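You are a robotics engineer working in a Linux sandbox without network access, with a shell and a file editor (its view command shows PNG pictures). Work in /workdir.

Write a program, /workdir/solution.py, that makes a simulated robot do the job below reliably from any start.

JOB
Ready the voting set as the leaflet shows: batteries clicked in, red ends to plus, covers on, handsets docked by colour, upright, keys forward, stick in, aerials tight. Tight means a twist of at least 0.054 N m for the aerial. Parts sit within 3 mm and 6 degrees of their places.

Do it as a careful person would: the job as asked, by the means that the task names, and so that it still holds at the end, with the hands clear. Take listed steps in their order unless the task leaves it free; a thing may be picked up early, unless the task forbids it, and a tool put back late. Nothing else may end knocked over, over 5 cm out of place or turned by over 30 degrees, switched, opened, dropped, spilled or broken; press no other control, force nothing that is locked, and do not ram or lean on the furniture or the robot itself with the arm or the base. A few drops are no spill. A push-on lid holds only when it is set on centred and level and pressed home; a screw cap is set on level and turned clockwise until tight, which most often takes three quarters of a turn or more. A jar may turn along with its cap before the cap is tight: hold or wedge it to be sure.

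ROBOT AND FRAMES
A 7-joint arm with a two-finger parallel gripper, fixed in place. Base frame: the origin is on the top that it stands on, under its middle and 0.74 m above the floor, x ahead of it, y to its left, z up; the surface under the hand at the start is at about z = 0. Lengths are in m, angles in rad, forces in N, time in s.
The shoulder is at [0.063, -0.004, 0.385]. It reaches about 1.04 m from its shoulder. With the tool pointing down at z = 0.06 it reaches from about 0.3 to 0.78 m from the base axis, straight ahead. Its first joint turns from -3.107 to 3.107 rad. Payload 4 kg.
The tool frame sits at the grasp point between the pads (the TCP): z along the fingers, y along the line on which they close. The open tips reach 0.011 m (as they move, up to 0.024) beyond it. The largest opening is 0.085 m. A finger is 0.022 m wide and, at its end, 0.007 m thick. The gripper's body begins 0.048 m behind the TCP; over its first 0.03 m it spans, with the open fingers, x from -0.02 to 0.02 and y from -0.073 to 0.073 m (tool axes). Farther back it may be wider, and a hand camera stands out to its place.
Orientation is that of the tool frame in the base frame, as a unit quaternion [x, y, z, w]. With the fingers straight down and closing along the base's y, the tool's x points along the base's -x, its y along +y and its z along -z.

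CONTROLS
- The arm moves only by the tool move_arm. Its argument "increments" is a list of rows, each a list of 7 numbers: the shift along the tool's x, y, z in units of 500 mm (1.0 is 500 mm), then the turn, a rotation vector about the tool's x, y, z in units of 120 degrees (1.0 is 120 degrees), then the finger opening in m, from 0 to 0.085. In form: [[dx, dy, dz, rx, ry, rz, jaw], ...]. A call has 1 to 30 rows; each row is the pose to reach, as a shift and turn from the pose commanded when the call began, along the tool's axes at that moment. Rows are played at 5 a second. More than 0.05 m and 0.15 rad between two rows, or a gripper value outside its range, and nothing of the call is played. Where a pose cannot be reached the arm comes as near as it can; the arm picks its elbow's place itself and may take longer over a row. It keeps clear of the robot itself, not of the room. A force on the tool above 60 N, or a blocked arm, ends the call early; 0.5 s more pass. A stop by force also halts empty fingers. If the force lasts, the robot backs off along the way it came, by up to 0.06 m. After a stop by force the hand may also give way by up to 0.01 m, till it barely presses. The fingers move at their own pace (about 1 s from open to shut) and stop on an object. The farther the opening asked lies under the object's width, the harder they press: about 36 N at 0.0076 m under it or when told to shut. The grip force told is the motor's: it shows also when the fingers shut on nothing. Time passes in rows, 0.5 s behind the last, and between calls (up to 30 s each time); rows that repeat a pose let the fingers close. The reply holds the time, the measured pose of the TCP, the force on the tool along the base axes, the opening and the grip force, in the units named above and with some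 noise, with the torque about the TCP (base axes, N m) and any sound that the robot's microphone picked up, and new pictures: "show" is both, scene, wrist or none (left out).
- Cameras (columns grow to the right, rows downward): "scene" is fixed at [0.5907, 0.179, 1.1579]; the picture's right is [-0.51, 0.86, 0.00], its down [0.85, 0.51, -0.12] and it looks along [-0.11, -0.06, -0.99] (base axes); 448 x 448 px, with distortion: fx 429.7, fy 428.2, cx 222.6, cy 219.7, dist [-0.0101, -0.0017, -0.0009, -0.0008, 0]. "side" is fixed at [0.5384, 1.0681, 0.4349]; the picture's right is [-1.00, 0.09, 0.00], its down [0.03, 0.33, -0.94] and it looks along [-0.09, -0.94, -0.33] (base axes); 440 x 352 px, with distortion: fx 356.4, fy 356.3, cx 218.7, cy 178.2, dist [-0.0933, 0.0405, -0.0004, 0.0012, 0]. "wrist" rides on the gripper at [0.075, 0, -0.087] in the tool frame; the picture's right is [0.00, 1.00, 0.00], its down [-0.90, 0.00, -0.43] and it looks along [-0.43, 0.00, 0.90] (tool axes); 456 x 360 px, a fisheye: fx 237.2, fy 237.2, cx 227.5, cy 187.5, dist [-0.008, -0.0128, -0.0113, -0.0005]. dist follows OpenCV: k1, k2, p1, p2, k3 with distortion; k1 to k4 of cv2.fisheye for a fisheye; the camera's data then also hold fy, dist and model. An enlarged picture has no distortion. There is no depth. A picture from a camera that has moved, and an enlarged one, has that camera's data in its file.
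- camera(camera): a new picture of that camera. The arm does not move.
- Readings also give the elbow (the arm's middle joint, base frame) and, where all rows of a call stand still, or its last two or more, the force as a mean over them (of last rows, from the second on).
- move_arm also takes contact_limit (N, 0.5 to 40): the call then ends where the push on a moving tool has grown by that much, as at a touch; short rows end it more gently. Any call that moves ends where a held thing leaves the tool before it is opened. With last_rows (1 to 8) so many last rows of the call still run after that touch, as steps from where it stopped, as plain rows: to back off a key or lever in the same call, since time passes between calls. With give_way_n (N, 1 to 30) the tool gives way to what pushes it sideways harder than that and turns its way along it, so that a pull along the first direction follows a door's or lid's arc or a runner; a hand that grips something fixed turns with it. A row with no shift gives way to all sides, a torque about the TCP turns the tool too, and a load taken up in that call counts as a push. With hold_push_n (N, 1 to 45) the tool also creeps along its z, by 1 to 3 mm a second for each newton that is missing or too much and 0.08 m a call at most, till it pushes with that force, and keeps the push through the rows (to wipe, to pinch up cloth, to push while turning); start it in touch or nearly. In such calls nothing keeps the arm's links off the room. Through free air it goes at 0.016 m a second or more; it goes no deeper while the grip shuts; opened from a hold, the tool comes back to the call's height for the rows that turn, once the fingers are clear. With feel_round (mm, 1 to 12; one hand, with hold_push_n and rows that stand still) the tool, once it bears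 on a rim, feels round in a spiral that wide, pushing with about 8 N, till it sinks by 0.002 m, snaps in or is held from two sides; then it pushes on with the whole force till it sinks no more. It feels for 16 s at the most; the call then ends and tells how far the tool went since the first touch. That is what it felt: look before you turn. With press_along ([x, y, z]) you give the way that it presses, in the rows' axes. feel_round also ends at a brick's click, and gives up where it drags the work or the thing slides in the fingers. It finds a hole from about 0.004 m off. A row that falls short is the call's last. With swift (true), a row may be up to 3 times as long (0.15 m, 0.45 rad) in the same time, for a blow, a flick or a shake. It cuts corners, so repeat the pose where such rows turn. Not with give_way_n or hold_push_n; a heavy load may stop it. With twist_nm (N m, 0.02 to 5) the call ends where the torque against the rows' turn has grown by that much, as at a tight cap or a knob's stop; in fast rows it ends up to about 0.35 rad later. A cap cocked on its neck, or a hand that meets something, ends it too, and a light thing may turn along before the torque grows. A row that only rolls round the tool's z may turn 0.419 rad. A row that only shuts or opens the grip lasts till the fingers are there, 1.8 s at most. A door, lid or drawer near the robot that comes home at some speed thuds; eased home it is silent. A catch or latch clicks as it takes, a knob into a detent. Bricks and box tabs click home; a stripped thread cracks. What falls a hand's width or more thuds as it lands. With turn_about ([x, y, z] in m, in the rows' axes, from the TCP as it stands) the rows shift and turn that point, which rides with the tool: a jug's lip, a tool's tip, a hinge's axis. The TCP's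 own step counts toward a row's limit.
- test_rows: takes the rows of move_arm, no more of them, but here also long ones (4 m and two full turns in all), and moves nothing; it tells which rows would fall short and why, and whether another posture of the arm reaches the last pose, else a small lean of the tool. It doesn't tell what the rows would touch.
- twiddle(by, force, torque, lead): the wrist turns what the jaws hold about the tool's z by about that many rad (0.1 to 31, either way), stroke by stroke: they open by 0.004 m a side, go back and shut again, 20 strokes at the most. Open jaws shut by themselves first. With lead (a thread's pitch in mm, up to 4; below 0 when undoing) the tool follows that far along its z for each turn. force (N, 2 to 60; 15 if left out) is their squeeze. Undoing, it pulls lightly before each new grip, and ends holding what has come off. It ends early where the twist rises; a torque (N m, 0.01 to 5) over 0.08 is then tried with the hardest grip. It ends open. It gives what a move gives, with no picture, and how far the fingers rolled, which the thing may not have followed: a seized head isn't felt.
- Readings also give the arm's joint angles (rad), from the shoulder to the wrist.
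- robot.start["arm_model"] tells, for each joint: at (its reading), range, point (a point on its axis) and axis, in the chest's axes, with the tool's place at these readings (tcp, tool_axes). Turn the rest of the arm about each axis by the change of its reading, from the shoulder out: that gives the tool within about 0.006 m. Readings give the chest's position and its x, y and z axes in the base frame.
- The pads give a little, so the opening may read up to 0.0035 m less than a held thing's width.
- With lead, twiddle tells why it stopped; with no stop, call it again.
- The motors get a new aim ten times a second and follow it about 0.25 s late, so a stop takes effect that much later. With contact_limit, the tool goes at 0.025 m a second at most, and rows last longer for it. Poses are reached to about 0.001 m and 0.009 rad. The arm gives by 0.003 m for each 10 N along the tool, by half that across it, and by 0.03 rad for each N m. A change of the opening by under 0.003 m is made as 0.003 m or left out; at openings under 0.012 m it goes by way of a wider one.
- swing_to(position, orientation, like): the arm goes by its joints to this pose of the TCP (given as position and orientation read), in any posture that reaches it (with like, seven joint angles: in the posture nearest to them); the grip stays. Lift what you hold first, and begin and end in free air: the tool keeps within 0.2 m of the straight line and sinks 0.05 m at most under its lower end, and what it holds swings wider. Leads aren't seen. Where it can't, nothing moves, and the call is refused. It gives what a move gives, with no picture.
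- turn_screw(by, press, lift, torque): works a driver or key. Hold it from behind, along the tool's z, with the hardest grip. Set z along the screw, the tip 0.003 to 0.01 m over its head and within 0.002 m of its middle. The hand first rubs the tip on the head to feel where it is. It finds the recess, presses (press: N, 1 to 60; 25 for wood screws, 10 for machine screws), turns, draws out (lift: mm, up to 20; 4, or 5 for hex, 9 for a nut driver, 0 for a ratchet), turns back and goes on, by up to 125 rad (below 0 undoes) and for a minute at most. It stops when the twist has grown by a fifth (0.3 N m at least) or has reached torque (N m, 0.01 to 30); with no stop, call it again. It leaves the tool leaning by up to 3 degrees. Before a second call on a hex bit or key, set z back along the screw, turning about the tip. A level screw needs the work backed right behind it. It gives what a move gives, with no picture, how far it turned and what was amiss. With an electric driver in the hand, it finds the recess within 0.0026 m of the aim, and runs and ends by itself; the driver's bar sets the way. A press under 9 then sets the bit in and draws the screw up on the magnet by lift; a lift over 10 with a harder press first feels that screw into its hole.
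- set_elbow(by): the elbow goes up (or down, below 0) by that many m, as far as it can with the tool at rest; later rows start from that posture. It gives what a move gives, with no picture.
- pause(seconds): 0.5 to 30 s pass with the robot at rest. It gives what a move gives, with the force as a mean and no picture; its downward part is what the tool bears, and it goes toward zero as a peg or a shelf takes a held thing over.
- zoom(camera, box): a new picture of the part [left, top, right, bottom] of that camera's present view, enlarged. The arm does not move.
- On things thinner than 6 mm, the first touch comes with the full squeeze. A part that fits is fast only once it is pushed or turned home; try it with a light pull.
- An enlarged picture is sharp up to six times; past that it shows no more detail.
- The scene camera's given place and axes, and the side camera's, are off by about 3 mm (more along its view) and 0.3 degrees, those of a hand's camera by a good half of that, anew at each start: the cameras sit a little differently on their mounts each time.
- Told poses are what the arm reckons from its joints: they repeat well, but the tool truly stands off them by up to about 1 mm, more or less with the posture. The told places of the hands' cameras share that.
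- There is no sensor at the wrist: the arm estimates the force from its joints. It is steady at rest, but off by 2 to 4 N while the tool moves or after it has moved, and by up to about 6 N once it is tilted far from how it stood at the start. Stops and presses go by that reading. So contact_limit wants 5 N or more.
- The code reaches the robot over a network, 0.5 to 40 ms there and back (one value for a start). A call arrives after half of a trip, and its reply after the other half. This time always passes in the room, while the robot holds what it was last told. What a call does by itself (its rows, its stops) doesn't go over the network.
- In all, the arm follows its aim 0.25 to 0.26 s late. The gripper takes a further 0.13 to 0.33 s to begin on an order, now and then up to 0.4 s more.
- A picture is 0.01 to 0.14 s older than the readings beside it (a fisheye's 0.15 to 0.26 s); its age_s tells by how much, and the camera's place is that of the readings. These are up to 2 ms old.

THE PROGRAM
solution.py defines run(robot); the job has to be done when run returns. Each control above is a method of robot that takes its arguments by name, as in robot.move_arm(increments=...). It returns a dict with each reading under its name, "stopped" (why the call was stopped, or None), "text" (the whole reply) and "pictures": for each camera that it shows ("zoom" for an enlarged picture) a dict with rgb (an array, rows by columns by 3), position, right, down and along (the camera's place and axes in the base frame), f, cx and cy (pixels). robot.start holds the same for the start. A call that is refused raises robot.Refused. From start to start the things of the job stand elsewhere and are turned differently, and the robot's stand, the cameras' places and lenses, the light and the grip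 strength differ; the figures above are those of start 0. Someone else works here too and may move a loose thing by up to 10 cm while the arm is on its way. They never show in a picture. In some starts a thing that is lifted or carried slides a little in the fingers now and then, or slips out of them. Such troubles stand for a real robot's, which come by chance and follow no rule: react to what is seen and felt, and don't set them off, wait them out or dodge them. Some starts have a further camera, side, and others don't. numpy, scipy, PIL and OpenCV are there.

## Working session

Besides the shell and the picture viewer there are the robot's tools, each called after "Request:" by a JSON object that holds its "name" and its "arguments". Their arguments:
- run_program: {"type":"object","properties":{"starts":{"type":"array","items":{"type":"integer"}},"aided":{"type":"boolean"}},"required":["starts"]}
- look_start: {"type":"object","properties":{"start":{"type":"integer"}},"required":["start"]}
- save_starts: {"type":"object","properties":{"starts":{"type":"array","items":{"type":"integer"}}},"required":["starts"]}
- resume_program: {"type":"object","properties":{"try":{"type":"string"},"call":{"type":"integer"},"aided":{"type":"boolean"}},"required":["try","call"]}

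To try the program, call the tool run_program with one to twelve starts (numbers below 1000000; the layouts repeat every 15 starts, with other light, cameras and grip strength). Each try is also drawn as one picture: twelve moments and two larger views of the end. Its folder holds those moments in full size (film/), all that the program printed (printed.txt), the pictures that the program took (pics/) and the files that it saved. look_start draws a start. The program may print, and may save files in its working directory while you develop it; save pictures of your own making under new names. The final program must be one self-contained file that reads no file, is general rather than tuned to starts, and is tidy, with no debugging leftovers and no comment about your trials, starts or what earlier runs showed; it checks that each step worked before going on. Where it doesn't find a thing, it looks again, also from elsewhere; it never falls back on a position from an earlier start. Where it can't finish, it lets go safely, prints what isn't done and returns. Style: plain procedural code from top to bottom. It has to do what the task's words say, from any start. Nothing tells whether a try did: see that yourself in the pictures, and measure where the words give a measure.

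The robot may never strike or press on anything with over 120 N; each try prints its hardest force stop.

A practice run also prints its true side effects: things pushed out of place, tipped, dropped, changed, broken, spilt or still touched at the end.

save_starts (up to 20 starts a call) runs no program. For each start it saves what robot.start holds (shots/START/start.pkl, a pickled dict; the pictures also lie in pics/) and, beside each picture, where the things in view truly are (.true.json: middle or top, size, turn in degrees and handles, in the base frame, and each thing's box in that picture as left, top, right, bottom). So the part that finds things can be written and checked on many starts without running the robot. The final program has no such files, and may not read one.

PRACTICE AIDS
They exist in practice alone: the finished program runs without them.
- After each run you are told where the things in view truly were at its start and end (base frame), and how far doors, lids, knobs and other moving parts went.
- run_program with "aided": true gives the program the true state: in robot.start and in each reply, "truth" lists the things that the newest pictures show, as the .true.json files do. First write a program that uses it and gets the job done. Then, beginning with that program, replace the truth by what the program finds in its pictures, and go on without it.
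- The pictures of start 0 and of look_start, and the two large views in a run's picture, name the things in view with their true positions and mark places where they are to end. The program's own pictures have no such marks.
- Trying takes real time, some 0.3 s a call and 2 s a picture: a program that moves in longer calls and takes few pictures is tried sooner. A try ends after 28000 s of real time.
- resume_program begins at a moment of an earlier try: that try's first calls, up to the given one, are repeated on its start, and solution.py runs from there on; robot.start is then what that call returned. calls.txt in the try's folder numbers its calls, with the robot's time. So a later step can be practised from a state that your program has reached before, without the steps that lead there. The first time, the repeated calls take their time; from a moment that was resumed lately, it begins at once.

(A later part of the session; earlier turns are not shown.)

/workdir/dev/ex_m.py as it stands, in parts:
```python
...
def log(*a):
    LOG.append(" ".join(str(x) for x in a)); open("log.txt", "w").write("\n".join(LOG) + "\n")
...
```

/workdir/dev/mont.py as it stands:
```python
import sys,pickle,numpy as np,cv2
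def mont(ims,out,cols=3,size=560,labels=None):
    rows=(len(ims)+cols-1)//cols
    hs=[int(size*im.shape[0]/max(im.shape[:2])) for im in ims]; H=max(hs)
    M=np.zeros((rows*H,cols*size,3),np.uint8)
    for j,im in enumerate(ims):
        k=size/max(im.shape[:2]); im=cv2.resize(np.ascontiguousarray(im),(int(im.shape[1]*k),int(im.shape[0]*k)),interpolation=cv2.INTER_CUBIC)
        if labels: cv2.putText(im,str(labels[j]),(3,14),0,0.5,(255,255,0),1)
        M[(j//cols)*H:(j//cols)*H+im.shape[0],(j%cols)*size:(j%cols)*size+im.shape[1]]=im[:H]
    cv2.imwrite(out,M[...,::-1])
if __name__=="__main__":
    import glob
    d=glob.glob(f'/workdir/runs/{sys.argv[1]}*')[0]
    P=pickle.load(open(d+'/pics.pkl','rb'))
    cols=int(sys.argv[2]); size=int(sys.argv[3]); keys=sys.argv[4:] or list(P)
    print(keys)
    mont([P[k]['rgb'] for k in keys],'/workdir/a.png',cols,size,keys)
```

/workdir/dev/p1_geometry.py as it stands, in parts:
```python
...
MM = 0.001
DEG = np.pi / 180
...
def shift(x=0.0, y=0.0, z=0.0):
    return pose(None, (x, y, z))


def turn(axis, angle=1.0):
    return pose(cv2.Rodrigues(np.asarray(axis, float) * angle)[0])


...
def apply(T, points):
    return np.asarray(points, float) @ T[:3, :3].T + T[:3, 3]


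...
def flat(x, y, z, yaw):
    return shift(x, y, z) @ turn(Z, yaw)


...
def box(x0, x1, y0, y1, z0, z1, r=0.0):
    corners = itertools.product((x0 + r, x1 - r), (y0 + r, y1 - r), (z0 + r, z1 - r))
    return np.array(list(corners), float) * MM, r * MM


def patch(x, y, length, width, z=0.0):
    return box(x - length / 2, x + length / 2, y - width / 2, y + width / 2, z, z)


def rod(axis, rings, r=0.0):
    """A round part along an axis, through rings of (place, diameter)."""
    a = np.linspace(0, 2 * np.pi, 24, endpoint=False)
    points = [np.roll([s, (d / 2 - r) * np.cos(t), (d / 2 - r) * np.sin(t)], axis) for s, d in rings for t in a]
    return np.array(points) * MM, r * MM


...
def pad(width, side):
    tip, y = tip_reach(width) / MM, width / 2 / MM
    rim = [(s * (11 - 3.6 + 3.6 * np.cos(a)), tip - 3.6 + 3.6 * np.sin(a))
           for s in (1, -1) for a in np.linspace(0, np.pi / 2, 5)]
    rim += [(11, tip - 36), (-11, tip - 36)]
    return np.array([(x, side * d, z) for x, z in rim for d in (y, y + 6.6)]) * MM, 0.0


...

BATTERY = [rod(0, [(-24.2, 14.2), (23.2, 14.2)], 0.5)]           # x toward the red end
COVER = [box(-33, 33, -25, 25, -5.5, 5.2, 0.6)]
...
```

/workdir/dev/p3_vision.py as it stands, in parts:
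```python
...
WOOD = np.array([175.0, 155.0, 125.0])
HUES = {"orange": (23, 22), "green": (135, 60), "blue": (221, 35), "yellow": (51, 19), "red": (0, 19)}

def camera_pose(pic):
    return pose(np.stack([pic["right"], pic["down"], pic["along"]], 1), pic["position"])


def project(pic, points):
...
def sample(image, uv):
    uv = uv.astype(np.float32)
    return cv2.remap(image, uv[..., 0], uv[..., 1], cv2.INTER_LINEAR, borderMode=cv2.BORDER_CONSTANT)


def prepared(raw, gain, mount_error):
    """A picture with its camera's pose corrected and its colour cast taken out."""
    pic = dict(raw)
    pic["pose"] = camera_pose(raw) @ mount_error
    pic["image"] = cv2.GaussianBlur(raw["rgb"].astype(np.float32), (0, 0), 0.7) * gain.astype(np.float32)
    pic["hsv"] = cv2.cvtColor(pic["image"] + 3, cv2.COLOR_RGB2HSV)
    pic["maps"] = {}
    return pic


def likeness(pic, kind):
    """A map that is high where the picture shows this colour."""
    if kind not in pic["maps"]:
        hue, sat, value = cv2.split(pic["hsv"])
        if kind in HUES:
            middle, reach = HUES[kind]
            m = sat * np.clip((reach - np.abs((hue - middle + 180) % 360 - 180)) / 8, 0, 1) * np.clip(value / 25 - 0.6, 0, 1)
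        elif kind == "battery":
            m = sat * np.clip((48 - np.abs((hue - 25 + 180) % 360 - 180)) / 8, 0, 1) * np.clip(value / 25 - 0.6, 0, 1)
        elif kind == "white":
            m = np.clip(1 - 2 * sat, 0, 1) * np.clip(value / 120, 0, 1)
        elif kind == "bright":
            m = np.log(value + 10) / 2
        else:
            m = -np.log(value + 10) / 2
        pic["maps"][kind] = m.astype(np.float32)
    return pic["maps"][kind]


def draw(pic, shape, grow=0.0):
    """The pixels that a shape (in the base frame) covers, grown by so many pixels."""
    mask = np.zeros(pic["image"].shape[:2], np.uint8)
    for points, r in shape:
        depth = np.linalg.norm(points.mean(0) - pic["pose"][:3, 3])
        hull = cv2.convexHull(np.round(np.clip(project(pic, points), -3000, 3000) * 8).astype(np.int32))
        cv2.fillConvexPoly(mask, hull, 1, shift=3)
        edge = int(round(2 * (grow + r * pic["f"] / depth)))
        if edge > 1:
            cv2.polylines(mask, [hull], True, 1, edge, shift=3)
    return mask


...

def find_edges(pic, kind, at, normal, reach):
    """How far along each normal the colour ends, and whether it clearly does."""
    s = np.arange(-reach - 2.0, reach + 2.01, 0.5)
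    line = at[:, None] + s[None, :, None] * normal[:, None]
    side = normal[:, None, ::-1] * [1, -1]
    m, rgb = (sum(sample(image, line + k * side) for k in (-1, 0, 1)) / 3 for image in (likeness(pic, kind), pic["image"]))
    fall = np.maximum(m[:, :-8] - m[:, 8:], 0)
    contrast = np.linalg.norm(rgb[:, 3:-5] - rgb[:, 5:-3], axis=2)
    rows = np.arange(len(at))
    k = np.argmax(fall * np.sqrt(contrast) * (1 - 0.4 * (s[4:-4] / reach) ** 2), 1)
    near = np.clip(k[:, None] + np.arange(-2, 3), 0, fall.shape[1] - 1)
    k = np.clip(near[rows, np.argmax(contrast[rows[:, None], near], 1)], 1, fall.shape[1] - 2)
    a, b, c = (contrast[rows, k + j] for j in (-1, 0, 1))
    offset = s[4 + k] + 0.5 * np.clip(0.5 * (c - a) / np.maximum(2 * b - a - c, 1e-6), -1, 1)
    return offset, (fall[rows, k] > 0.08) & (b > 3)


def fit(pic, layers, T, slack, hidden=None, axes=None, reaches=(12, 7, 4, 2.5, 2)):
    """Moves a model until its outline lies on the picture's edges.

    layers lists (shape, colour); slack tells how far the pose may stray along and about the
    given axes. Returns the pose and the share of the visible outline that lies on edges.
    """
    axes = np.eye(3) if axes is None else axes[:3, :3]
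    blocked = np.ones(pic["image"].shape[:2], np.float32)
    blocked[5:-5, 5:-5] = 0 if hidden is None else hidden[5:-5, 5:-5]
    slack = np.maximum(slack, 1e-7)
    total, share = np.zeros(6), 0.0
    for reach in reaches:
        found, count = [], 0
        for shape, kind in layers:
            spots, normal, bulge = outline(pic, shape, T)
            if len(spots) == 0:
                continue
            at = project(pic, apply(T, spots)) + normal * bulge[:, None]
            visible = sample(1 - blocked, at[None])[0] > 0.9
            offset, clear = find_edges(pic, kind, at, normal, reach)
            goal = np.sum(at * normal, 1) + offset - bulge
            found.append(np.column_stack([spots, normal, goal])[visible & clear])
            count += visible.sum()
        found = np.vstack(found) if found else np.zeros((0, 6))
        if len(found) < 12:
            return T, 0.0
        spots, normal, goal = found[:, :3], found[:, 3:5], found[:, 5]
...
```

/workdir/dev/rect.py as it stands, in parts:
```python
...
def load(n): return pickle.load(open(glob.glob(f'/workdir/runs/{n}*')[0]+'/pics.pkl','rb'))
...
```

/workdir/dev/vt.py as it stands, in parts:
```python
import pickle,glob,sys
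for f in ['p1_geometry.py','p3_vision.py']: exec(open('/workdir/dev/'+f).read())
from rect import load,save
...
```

```bash
cd /workdir/dev; cp p1_geometry.py old_p1.py; cp p3_vision.py old_p3.py; python3 - <<'E'
s=open('p1_geometry.py').read()
a=s.index('BATTERY = [rod')
s=s[:a]+'''def rectangle(half_x, half_y, z, count=32):
    """Points spread round a rectangle, in m."""
    corners = np.array([[1, 1], [-1, 1], [-1, -1], [1, -1], [1, 1]]) * [half_x, half_y]
    way = np.cumsum([0, half_x, half_y, half_x, half_y])
    s = (np.arange(count) + 0.5) / count * way[-1]
    return np.column_stack([np.interp(s, way, corners[:, 0]), np.interp(s, way, corners[:, 1]), np.full(count, z)])


def grid(xs, ys, zs):
    return np.array(list(itertools.product(xs, ys, zs)), float)


# ---------------------------------------------------------------- the things
# Each frame lies in the middle of its thing; the leaflet's lies in its lower edge.
# battery: x to the red end.  handset: x to the top, z to the back.  cover: z to the outside.
# stick and aerial: z away from the plug or nut.  dock and leaflet: y to the back.

HALF = {kind: np.array(size) * MM / 2 for kind, size in {
    "battery": (50, 14.2, 14.2), "cover": (66, 50, 11), "handset": (124, 50, 23), "stick": (19, 9.5, 46),
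    "aerial": (14, 14, 91), "dock": (270, 120, 44), "holder": (140, 40, 22), "rack": (186, 62, 10),
    "leaflet": (420, 314, 0)}.items()}
SHAPES = {
    "battery": [rod(0, [(-24.2, 14.2), (23.2, 14.2)], 0.5)],
    "cover": [box(-33, 33, -25, 25, -5.5, 5.2, 0.6)],
    "handset": [box(-62, 62, -25, 25, -11.5, 11.5, 1.8)],
    "open handset": [box(-62, -30.4, -25, 25, -11.5, 11.5, 1.8), box(36.4, 62, -25, 25, -11.5, 11.5, 1.8),
                     box(-62, 62, -25, 25, -11.5, 1.2, 1.8), box(-27, 33, -21.5, 21.5, 0, 4)],
    "stick": [box(-9.45, 9.45, -4.75, 4.75, -11.7, 23, 1.0)],
    "aerial": [rod(2, [(-45.5, 12.9), (-0.7, 14), (42.5, 7.9), (45.5, 4.1)])],
    "dock": [box(-134.8, 134.8, -59.9, 59.9, -22, 22)],
    "holder": [box(-70, 70, -20, 20, -11, 11)],
    "rack": [box(-93, 93, -31, 31, -5, 5)],
    "leaflet": [(np.array([[x, y, z] for x in (-210, 210) for y, z in ((0, 4), (157, 270))]) * MM, 0.0)]}
PAINT = {"battery": "battery", "stick": "white", "aerial": "dark", "dock": "dark", "holder": "tan", "rack": "tan",
         "leaflet": "white"}

LEVEL = np.eye(4)
UPRIGHT = {"handset": turn(Y, -90 * DEG), "cover": turn(X, 90 * DEG), "stick": LEVEL, "aerial": LEVEL}
RESTS = {"handset": [LEVEL, UPRIGHT["handset"], turn(X, 90 * DEG)], "cover": [LEVEL, UPRIGHT["cover"]],
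         "stick": [LEVEL, turn(X, 90 * DEG)], "aerial": [LEVEL, turn(Y, 90 * DEG)]}

SLOTS = (-80, 0, 80)
DOCK_MARKS = [patch(x, -44.1, 50.2, 12.2, 22) for x in SLOTS] + [patch(40, 40, 18.1, 11.1, 22)]
DOCK_SLOTS = [patch(x, -16.1, 51.6, 24.6, 22) for x in SLOTS]
'''
open('p1_geometry.py','w').write(s)

s=open('p3_vision.py').read()
s=s.replace('''def prepared(raw, gain, mount_error):
    """A picture with its camera's pose corrected and its colour cast taken out."""
    pic = dict(raw)
    pic["pose"] = camera_pose(raw) @ mount_error
    pic["image"] = cv2.GaussianBlur(raw["rgb"].astype(np.float32), (0, 0), 0.7) * gain.astype(np.float32)
    pic["hsv"] = cv2.cvtColor(pic["image"] + 3, cv2.COLOR_RGB2HSV)
    pic["maps"] = {}
    return pic
''','''def prepared(raw, gain=1.0, mount_error=LEVEL):
    """A picture with its camera's pose corrected and its colour cast taken out."""
    pic = dict(raw)
    pic["pose"] = camera_pose(raw) @ mount_error
    pic["image"] = cv2.GaussianBlur(raw["rgb"].astype(np.float32), (0, 0), 0.7) * np.float32(gain)
    pic["hsv"] = cv2.cvtColor(pic["image"] + 3, cv2.COLOR_RGB2HSV)
    pic["seen"] = np.ones(raw["rgb"].shape[:2], np.float32)
    pic["maps"] = {}
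    return pic


def white_balance(rgb):
    """Gains that give the table, the commonest warm colour in view, its usual tone."""
    pixels = rgb.reshape(-1, 3)[::5].astype(float)
    warm = pixels[(pixels[:, 0] > 1.15 * pixels[:, 2]) & (pixels[:, 1] > 1.05 * pixels[:, 2]) & (pixels[:, 0] > 45)]
    return WOOD / np.median(warm, 0) if len(warm) > 100 else np.ones(3)


def within(values, low, high, soft):
    return np.clip(np.minimum(values - low, high - values) / soft + 0.5, 0, 1)
''')
a=s.index('def likeness'); b=s.index('def draw')
s=s[:a]+'''def likeness(pic, colour):
    """A map that falls off where this colour ends."""
    if colour not in pic["maps"]:
        hue, sat, value = cv2.split(pic["hsv"])
        if colour in HUES:
            middle, reach = HUES[colour]
            m = sat * within((hue - middle + 180) % 360 - 180, -reach, reach, 8) * np.clip(value / 25 - 0.6, 0, 1)
        elif colour == "white":
            m = np.clip(1 - 2 * sat, 0, 1) * np.clip(value / 120, 0, 1)
        else:
            m = np.log(value + 10) * (0.5 if colour == "bright" else -0.5)
        pic["maps"][colour] = m.astype(np.float32)
    return pic["maps"][colour]


def presence(pic, colour):
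    """A map from 0 to 1 of where the picture shows this colour."""
    if (colour, "is") not in pic["maps"]:
        hue, sat, value = cv2.split(pic["hsv"])
        if colour == "table":
            m = within(hue, 20, 58, 8) * within(sat, 0.16, 0.42, 0.04) * within(value, 60, 999, 20)
        elif colour == "tan":
            m = within(hue, 22, 42, 4) * within(sat, 0.37, 0.66, 0.08) * within(value, 45, 999, 20)
        elif colour == "white":
            m = within(sat, -1, 0.16, 0.06) * within(value, 100, 999, 30)
        elif colour == "dark":
            m = within(sat, -1, 0.42, 0.1) * within(value, -99, 100, 30)
        else:
            m = within(likeness(pic, colour), 0.45 if colour in ("green", "blue") else 0.54, 9, 0.16)
        pic["maps"][colour, "is"] = m.astype(np.float32)
    return pic["maps"][colour, "is"]


'''+s[b:]
s=s.replace('''HUES = {"orange": (23, 22), "green": (135, 60), "blue": (221, 35), "yellow": (51, 19), "red": (0, 19)}''','''HUES = {"orange": (23, 18), "green": (135, 56), "blue": (221, 31), "yellow": (51, 15), "red": (0, 15),
        "battery": (25, 44), "tan": (33, 16)}''')
s=s.replace("def find_edges(pic, kind,","def find_edges(pic, colour,").replace("for image in (likeness(pic, kind), pic[\"image\"]))","\n              for image in (likeness(pic, colour), pic[\"image\"]))").replace("/ 3 \n","/ 3\n")
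s=s.replace("for shape, kind in layers:","for shape, colour in layers:").replace("find_edges(pic, kind, at","find_edges(pic, colour, at")
s=s.replace("def fit(pic, layers, T, slack, hidden=None, axes=None, reaches=(12, 7, 4, 2.5, 2)):","def fit(pic, layers, T, slack, axes=LEVEL, reaches=(12, 7, 4, 2.5, 2)):")
s=s.replace('''    axes = np.eye(3) if axes is None else axes[:3, :3]
    blocked = np.ones(pic["image"].shape[:2], np.float32)
    blocked[5:-5, 5:-5] = 0 if hidden is None else hidden[5:-5, 5:-5]
''','''    axes = axes[:3, :3]
    seen = np.pad(pic["seen"][5:-5, 5:-5], 5)
''').replace("sample(1 - blocked, at[None])","sample(seen, at[None])")
s+='''

def hide(pic, shape, grow=3):
    """Marks what a shape (in the base frame) covers as not to be looked at."""
    pic["seen"] = pic["seen"] * (1 - draw(pic, shape, grow))


def level_of(pic, image, points):
    """The mean of a map over the last but one axis of the points, as far as they are seen, and the seen share."""
    uv = project(pic, points.reshape(-1, 3)).reshape(-1, points.shape[-2], 2)
    seen = sample(pic["seen"], uv)
    mean = np.sum(sample(image, uv) * seen, 1) / np.maximum(seen.sum(1), 1)
    return mean.reshape(points.shape[:-2]), seen.mean(1).reshape(points.shape[:-2])


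def probes(kind, colour, rest):
    """Where a thing resting at the origin shows which colour, and the rings round it that do not."""
    x, y, z = np.abs(rest[:3, :3]) @ HALF[kind]
    inside = [(rectangle(x - min(0.003, x / 2), y - min(0.003, y / 2), 2 * z), colour)]
    rings = [rectangle(x + 0.006, y + 0.006, height) for height in (0, 2 * z)]
    if kind == "battery":
        inside = [(grid(range(-21, 12, 4), (-4, 0, 4), (11,)) * MM, "yellow"), (grid((17, 20), (-3, 3), (11,)) * MM, "red")]
    elif kind == "leaflet":
        sheet = shift(0, 0.0785, 0.137) @ turn(X, 59.5 * DEG)
        inside = [(apply(sheet, rectangle(0.204, 0.149, 0, 60)), colour)]
        rings = [apply(sheet, rectangle(0.225, 0.17, 0, 60))]
        rings = [rings[0][rings[0][:, 2] < 0.2]]
    elif kind in ("stick", "aerial") and z > y and z > x:
        inside = [(grid((-2 * MM, 2 * MM), (0,), np.linspace(0.7 * z, 1.9 * z, 8)), colour)]
        rings = [rectangle(x + 0.006, y + 0.006, height, 16) for height in (0.6 * z, 2 * z)]
    return inside, rings


def search(pic, kind, colour, rest, spots, floor):
    """The pose, near one of the spots, in which a resting thing suits the picture best, and how well."""
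    inside, rings = probes(kind, colour, rest)
    reach = np.abs(np.vstack([points for points, _ in inside])[:, :2]).max()
    step = search_step(kind)
    yaws = np.linspace(-np.pi, np.pi, int(5 * reach / step) + 8, endpoint=False)
    spots = np.column_stack([spots, np.full(len(spots), floor)])
    every = np.vstack([points for points, _ in inside])
    x, y, _ = np.abs(rest[:3, :3]) @ HALF[kind]
    core = np.vstack([apply(turn(Z, a), every[np.argsort(np.hypot(every[:, 0], every[:, 1]))[:3]]) for a in range(6)])
    hint = np.concatenate([level_of(pic, presence(pic, colour), part[:, None] + core)[0]
                           for part in np.array_split(spots, len(spots) // 20000 + 1)])
    spots = spots[np.argsort(-hint)[:1500]][:np.sum(hint > 0.15)]
    best, score = None, 0.0
    for _ in range(3 if len(spots) else 0):
        for yaw in yaws:
            levels = [level_of(pic, presence(pic, c), spots[:, None] + apply(turn(Z, yaw), points)) for points, c in inside]
            value = np.mean([level * np.minimum(1, seen / 0.7) for level, seen in levels], 0)
            uv = [project(pic, (spots[:, None] + apply(turn(Z, yaw), ring)).reshape(-1, 3)) for ring in rings]
            value -= np.min([sample(presence(pic, colour) * pic["seen"], u.reshape(len(spots), -1, 2)) for u in uv], 0).mean(1)
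            if value.max() > score:
                best, score = (spots[value.argmax()], yaw), value.max()
        if best is None:
            return None, 0.0
        step /= 2.5
        spots = best[0] + grid(range(-2, 3), range(-2, 3), (0,)) * step
        yaws = best[1] + np.arange(-2, 3) * (yaws[1] - yaws[0]) / 2.5
    return (None, 0.0) if best is None else (resting(kind, rest, *best[0], best[1]), score)


def search_step(kind):
    return max(0.004, 0.25 * np.sort(HALF[kind])[1])


def resting(kind, rest, x, y, floor, yaw):
    return flat(x, y, floor + np.abs(rest[2, :3]) @ HALF[kind], yaw) @ rest
'''
open('p3_vision.py','w').write(s)
E
cat > t11.py <<'E'
import pickle,glob,sys,json,os,time
for f in ['p1_geometry.py','p2_arm.py','p3_vision.py']: exec(open('/workdir/dev/'+f).read())
from mont import mont
def overview(raws):
    eye=np.array(raws[0]['position']); res=0.0015
    view={"position":eye,"right":X,"down":-Y,"along":-Z,"f":eye[2]/res,"cx":(eye[0]+0.2)/res,"cy":(0.75-eye[1])/res}
    xs,ys=np.meshgrid(np.arange(-0.2,1.1,res),np.arange(0.75,-0.75,-res)); P=np.stack([xs,ys,0*xs],-1)
    raw=prepared(raws[0]); uv=project(raw,P.reshape(-1,3)).reshape(*xs.shape,2)
    view["rgb"]=sample(raws[0]["rgb"],uv); pic=prepared(view,white_balance(view["rgb"])); pic["seen"]=(sample(raw["seen"],uv)>0.99).astype(np.float32)
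    return pic
if __name__=="__main__":
  ims=[]
  for s in sys.argv[1:]:
    st=pickle.load(open(f'../shots/{s}/start.pkl','rb')); pic=overview([st['pictures']['scene']])
    M=np.stack([presence(pic,'tan')+presence(pic,'white'),0.3*presence(pic,'table')+presence(pic,'white'),presence(pic,'dark')+presence(pic,'white')],-1)
    for c,v in (('orange',(1,.5,0)),('green',(0,1,0)),('blue',(0,1,1)),('yellow',(1,1,0)),('red',(1,0,1))): M=np.maximum(M,presence(pic,c)[...,None]*v)
    ims.append((np.clip(M,0,1)*255).astype(np.uint8)[80:-80])
  mont(ims,'/workdir/a.png',3,600,sys.argv[1:])
E
rm -f ../a.png; python3 t11.py 0 3 4 5 7 12
```

```text
(no output)
```

View /workdir/a.png

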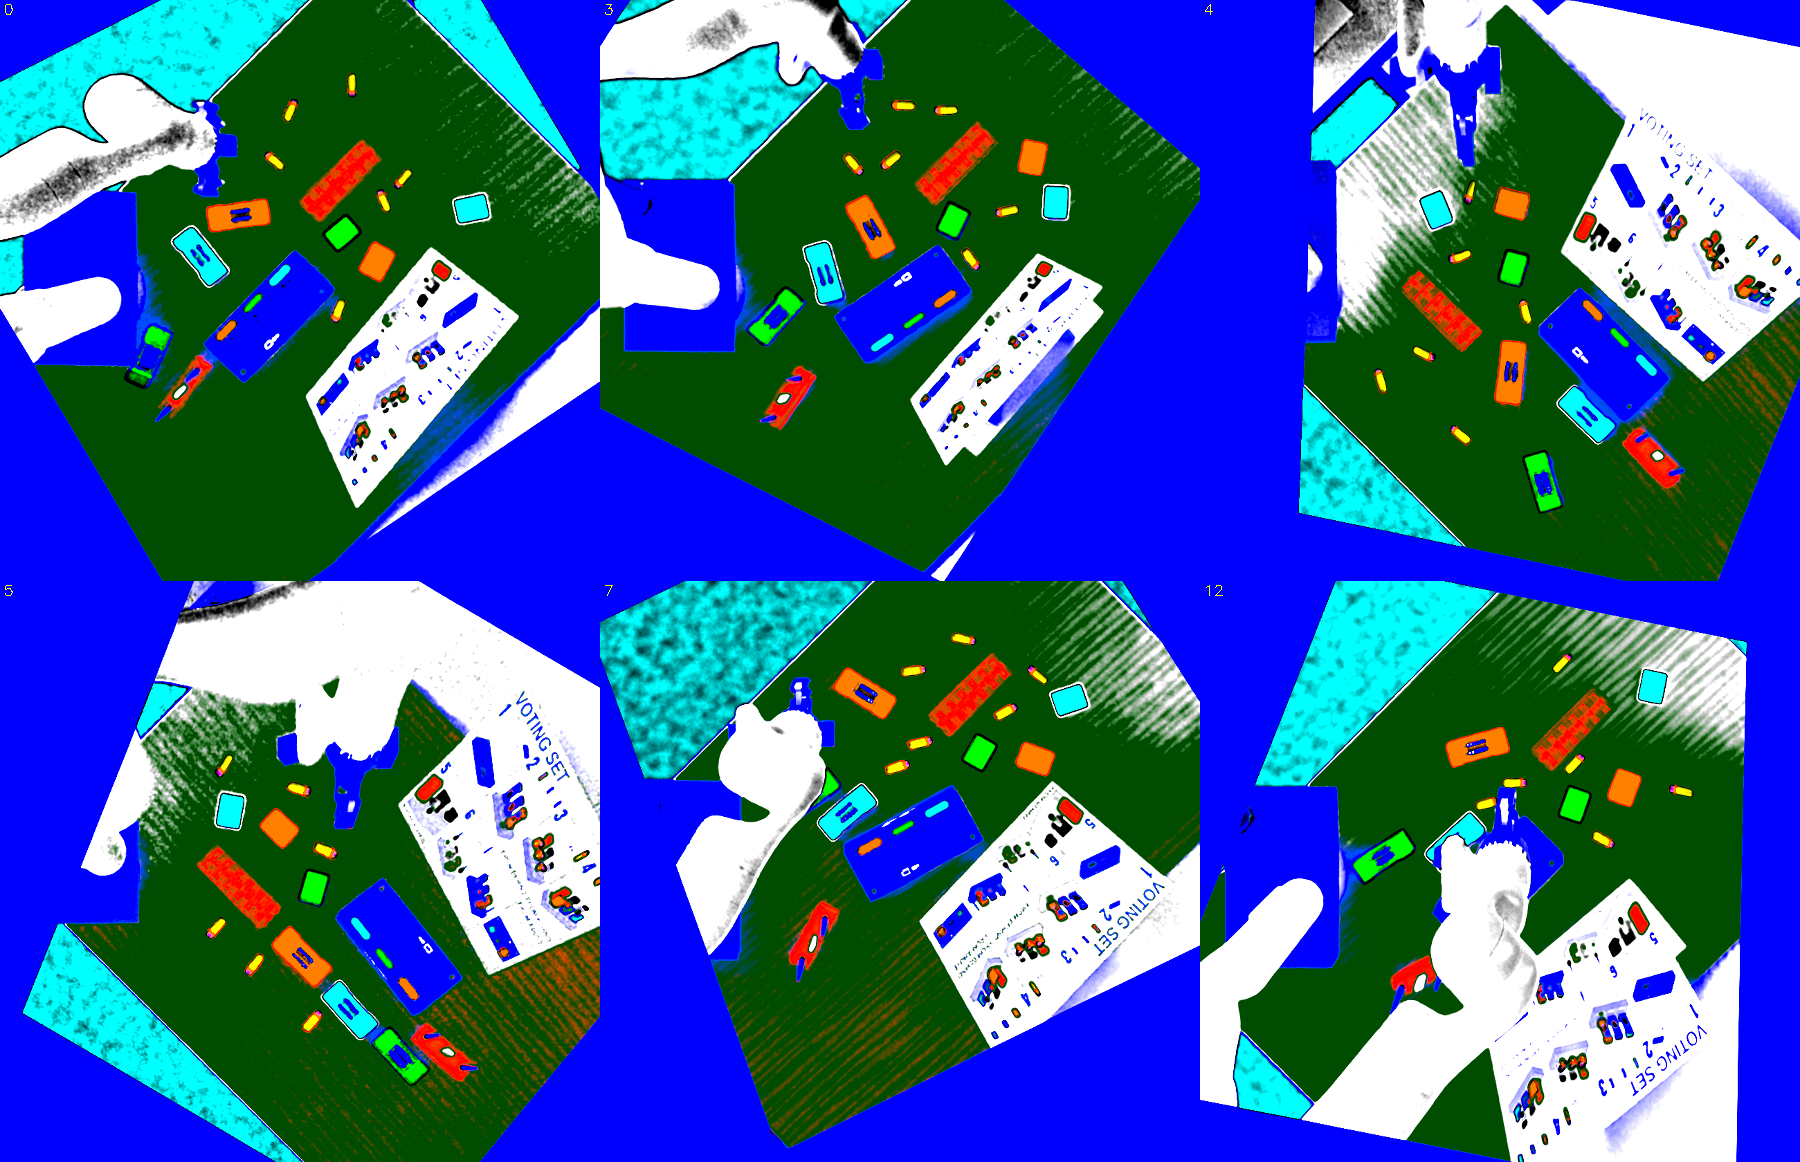

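```bash
cd /workdir/dev; ls -la; cat p1_geometry.py
```

```text
total 192
drwxr-xr-x 2 agent agent  4096 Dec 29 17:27 .
drwxr-xr-x 7 agent agent  4096 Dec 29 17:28 ..
-rw-r--r-- 1 agent agent   767 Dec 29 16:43 c2.py
-rw-r--r-- 1 agent agent  3401 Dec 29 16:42 calib.py
-rw-r--r-- 1 agent agent  1748 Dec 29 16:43 col.py
-rw-r--r-- 1 agent agent  1374 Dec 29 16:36 ex1.py
-rw-r--r-- 1 agent agent  2769 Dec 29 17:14 ex10.py
-rw-r--r-- 1 agent agent  1064 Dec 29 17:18 ex11.py
-rw-r--r-- 1 agent agent  1893 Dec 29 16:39 ex2.py
-rw-r--r-- 1 agent agent  2154 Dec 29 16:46 ex3.py
-rw-r--r-- 1 agent agent  2174 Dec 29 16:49 ex4.py
-rw-r--r-- 1 agent agent  3395 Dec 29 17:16 ex5.py
-rw-r--r-- 1 agent agent   913 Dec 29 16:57 ex6.py
-rw-r--r-- 1 agent agent  4321 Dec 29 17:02 ex7.py
-rw-r--r-- 1 agent agent  1336 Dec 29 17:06 ex8.py
-rw-r--r-- 1 agent agent  1284 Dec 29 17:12 ex9.py
-rw-r--r-- 1 agent agent  4731 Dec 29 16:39 ex_base.py
-rw-r--r-- 1 agent agent  5500 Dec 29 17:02 ex_m.py
-rw-r--r-- 1 agent agent   600 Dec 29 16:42 fing.py
-rw-r--r-- 1 agent agent   395 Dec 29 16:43 he.pkl
-rw-r--r-- 1 agent agent   916 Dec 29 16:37 mont.py
-rw-r--r-- 1 agent agent  4600 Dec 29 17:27 old_p1.py
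-rw-r--r-- 1 agent agent  7743 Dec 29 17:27 old_p3.py
-rw-r--r-- 1 agent agent  6442 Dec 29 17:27 p1_geometry.py
-rw-r--r-- 1 agent agent  3904 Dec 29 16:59 p2_arm.py
-rw-r--r-- 1 agent agent 12624 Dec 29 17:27 p3_vision.py
-rw-r--r-- 1 agent agent  1598 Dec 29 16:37 rect.py
-rw-r--r-- 1 agent agent   926 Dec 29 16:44 t1.py
-rw-r--r-- 1 agent agent  1219 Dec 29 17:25 t10.py
-rw-r--r-- 1 agent agent  1260 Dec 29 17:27 t11.py
-rw-r--r-- 1 agent agent   380 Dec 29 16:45 t2.py
-rw-r--r-- 1 agent agent  2098 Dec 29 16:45 t3.py
-rw-r--r-- 1 agent agent   883 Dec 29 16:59 t4.py
-rw-r--r-- 1 agent agent  1557 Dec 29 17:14 t5.py
-rw-r--r-- 1 agent agent   783 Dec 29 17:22 t6.py
-rw-r--r-- 1 agent agent   708 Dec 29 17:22 t7.py
-rw-r--r-- 1 agent agent  1498 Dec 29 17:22 t8.py
-rw-r--r-- 1 agent agent  1416 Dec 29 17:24 t9.py
-rw-r--r-- 1 agent agent  3298 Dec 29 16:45 vt.py
"""Readies the voting set: batteries, covers, handsets, receiver stick, aerials.

Poses are 4 x 4 matrices in the base frame; lengths are in m, angles in rad.
"""
import itertools

import cv2
import numpy as np
from scipy.spatial.transform import Rotation

MM = 0.001
DEG = np.pi / 180
X, Y, Z = np.eye(3)
COLOURS = ("orange", "green", "blue")

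bot = {}      # the robot, its last readings and its calibration
world = {}    # name -> what is known about that thing


# ---------------------------------------------------------------- poses

def unit(v):
    return np.asarray(v, float) / (np.linalg.norm(v) + 1e-12)


def pose(R=None, p=(0, 0, 0)):
    T = np.eye(4)
    if R is not None:
        T[:3, :3] = R
    T[:3, 3] = p
    return T


def shift(x=0.0, y=0.0, z=0.0):
    return pose(None, (x, y, z))


def turn(axis, angle=1.0):
    return pose(cv2.Rodrigues(np.asarray(axis, float) * angle)[0])


def inverse(T):
    return pose(T[:3, :3].T, -T[:3, :3].T @ T[:3, 3])


def apply(T, points):
    return np.asarray(points, float) @ T[:3, :3].T + T[:3, 3]


def moved(T, v):
    return shift(*v) @ T


def flat(x, y, z, yaw):
    return shift(x, y, z) @ turn(Z, yaw)


def yaw_of(T):
    return np.arctan2(T[1, 0], T[0, 0])


def rotvec(R):
    return Rotation.from_matrix(R[:3, :3]).as_rotvec()


def gap(A, B):
    """Distance and angle between two poses."""
    return np.linalg.norm(A[:3, 3] - B[:3, 3]), np.linalg.norm(rotvec(inverse(A) @ B))


def between(A, B, t):
    T = A @ turn(rotvec(inverse(A) @ B), t)
    T[:3, 3] = (1 - t) * A[:3, 3] + t * B[:3, 3]
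    return T


def wrapped(angle):
    return (angle + np.pi) % (2 * np.pi) - np.pi


def hand_down(p, yaw, pitch=0.0, roll=0.0):
    """Tool pose with the camera's side toward yaw; pitch swings the fingers toward that side."""
    return flat(*p, yaw) @ turn(X, np.pi) @ turn(Y, pitch) @ turn(X, roll)


# ---------------------------------------------------------------- shapes (given in mm)
# A shape is a list of convex parts, each a set of points and a radius of rounding.

def box(x0, x1, y0, y1, z0, z1, r=0.0):
    corners = itertools.product((x0 + r, x1 - r), (y0 + r, y1 - r), (z0 + r, z1 - r))
    return np.array(list(corners), float) * MM, r * MM


def patch(x, y, length, width, z=0.0):
    return box(x - length / 2, x + length / 2, y - width / 2, y + width / 2, z, z)


def rod(axis, rings, r=0.0):
    """A round part along an axis, through rings of (place, diameter)."""
    a = np.linspace(0, 2 * np.pi, 24, endpoint=False)
    points = [np.roll([s, (d / 2 - r) * np.cos(t), (d / 2 - r) * np.sin(t)], axis) for s, d in rings for t in a]
    return np.array(points) * MM, r * MM


def tip_reach(width):
    """How far the finger tips stand beyond the TCP at this opening."""
    return np.sqrt(0.05715 ** 2 - (width / 2 - 0.006) ** 2) - 0.03298


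def pad(width, side):
    tip, y = tip_reach(width) / MM, width / 2 / MM
    rim = [(s * (11 - 3.6 + 3.6 * np.cos(a)), tip - 3.6 + 3.6 * np.sin(a))
           for s in (1, -1) for a in np.linspace(0, np.pi / 2, 5)]
    rim += [(11, tip - 36), (-11, tip - 36)]
    return np.array([(x, side * d, z) for x, z in rim for d in (y, y + 6.6)]) * MM, 0.0


def finger_backs(width):
    """What stands behind the pads: finger bones, links and the gripper's body."""
    tip, y = tip_reach(width) / MM, width / 2 / MM
    parts = [box(-20, 20, -40, 40, -90, -47)]
    for side in (1, -1):
        knuckle = box(-15, 15, side * (y + 1), side * (y + 22), tip - 50, tip - 37)[0]
        root = box(-20, 20, side * 6, side * 62, -78, -70)[0]
        parts += [box(-8, 8, side * (y + 6), side * (y + 13.5), tip - 40, tip - 4),
                  (np.vstack([knuckle, root]), 0.0)]
    return parts


def fingers(width):
    return [pad(width, 1), pad(width, -1)] + finger_backs(width)


def placed(shape, T):
    return [(apply(T, points), r) for points, r in shape]


def rectangle(half_x, half_y, z, count=32):
    """Points spread round a rectangle, in m."""
    corners = np.array([[1, 1], [-1, 1], [-1, -1], [1, -1], [1, 1]]) * [half_x, half_y]
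    way = np.cumsum([0, half_x, half_y, half_x, half_y])
    s = (np.arange(count) + 0.5) / count * way[-1]
    return np.column_stack([np.interp(s, way, corners[:, 0]), np.interp(s, way, corners[:, 1]), np.full(count, z)])


def grid(xs, ys, zs):
    return np.array(list(itertools.product(xs, ys, zs)), float)


# ---------------------------------------------------------------- the things
# Each frame lies in the middle of its thing; the leaflet's lies in its lower edge.
# battery: x to the red end.  handset: x to the top, z to the back.  cover: z to the outside.
# stick and aerial: z away from the plug or nut.  dock and leaflet: y to the back.

HALF = {kind: np.array(size) * MM / 2 for kind, size in {
    "battery": (50, 14.2, 14.2), "cover": (66, 50, 11), "handset": (124, 50, 23), "stick": (19, 9.5, 46),
    "aerial": (14, 14, 91), "dock": (270, 120, 44), "holder": (140, 40, 22), "rack": (186, 62, 10),
    "leaflet": (420, 314, 0)}.items()}
SHAPES = {
    "battery": [rod(0, [(-24.2, 14.2), (23.2, 14.2)], 0.5)],
    "cover": [box(-33, 33, -25, 25, -5.5, 5.2, 0.6)],
    "handset": [box(-62, 62, -25, 25, -11.5, 11.5, 1.8)],
    "open handset": [box(-62, -30.4, -25, 25, -11.5, 11.5, 1.8), box(36.4, 62, -25, 25, -11.5, 11.5, 1.8),
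                     box(-62, 62, -25, 25, -11.5, 1.2, 1.8), box(-27, 33, -21.5, 21.5, 0, 4)],
    "stick": [box(-9.45, 9.45, -4.75, 4.75, -11.7, 23, 1.0)],
    "aerial": [rod(2, [(-45.5, 12.9), (-0.7, 14), (42.5, 7.9), (45.5, 4.1)])],
    "dock": [box(-134.8, 134.8, -59.9, 59.9, -22, 22)],
    "holder": [box(-70, 70, -20, 20, -11, 11)],
    "rack": [box(-93, 93, -31, 31, -5, 5)],
    "leaflet": [(np.array([[x, y, z] for x in (-210, 210) for y, z in ((0, 4), (157, 270))]) * MM, 0.0)]}
PAINT = {"battery": "battery", "stick": "white", "aerial": "dark", "dock": "dark", "holder": "tan", "rack": "tan",
         "leaflet": "white"}

LEVEL = np.eye(4)
UPRIGHT = {"handset": turn(Y, -90 * DEG), "cover": turn(X, 90 * DEG), "stick": LEVEL, "aerial": LEVEL}
RESTS = {"handset": [LEVEL, UPRIGHT["handset"], turn(X, 90 * DEG)], "cover": [LEVEL, UPRIGHT["cover"]],
         "stick": [LEVEL, turn(X, 90 * DEG)], "aerial": [LEVEL, turn(Y, 90 * DEG)]}

SLOTS = (-80, 0, 80)
DOCK_MARKS = [patch(x, -44.1, 50.2, 12.2, 22) for x in SLOTS] + [patch(40, 40, 18.1, 11.1, 22)]
DOCK_SLOTS = [patch(x, -16.1, 51.6, 24.6, 22) for x in SLOTS]
```

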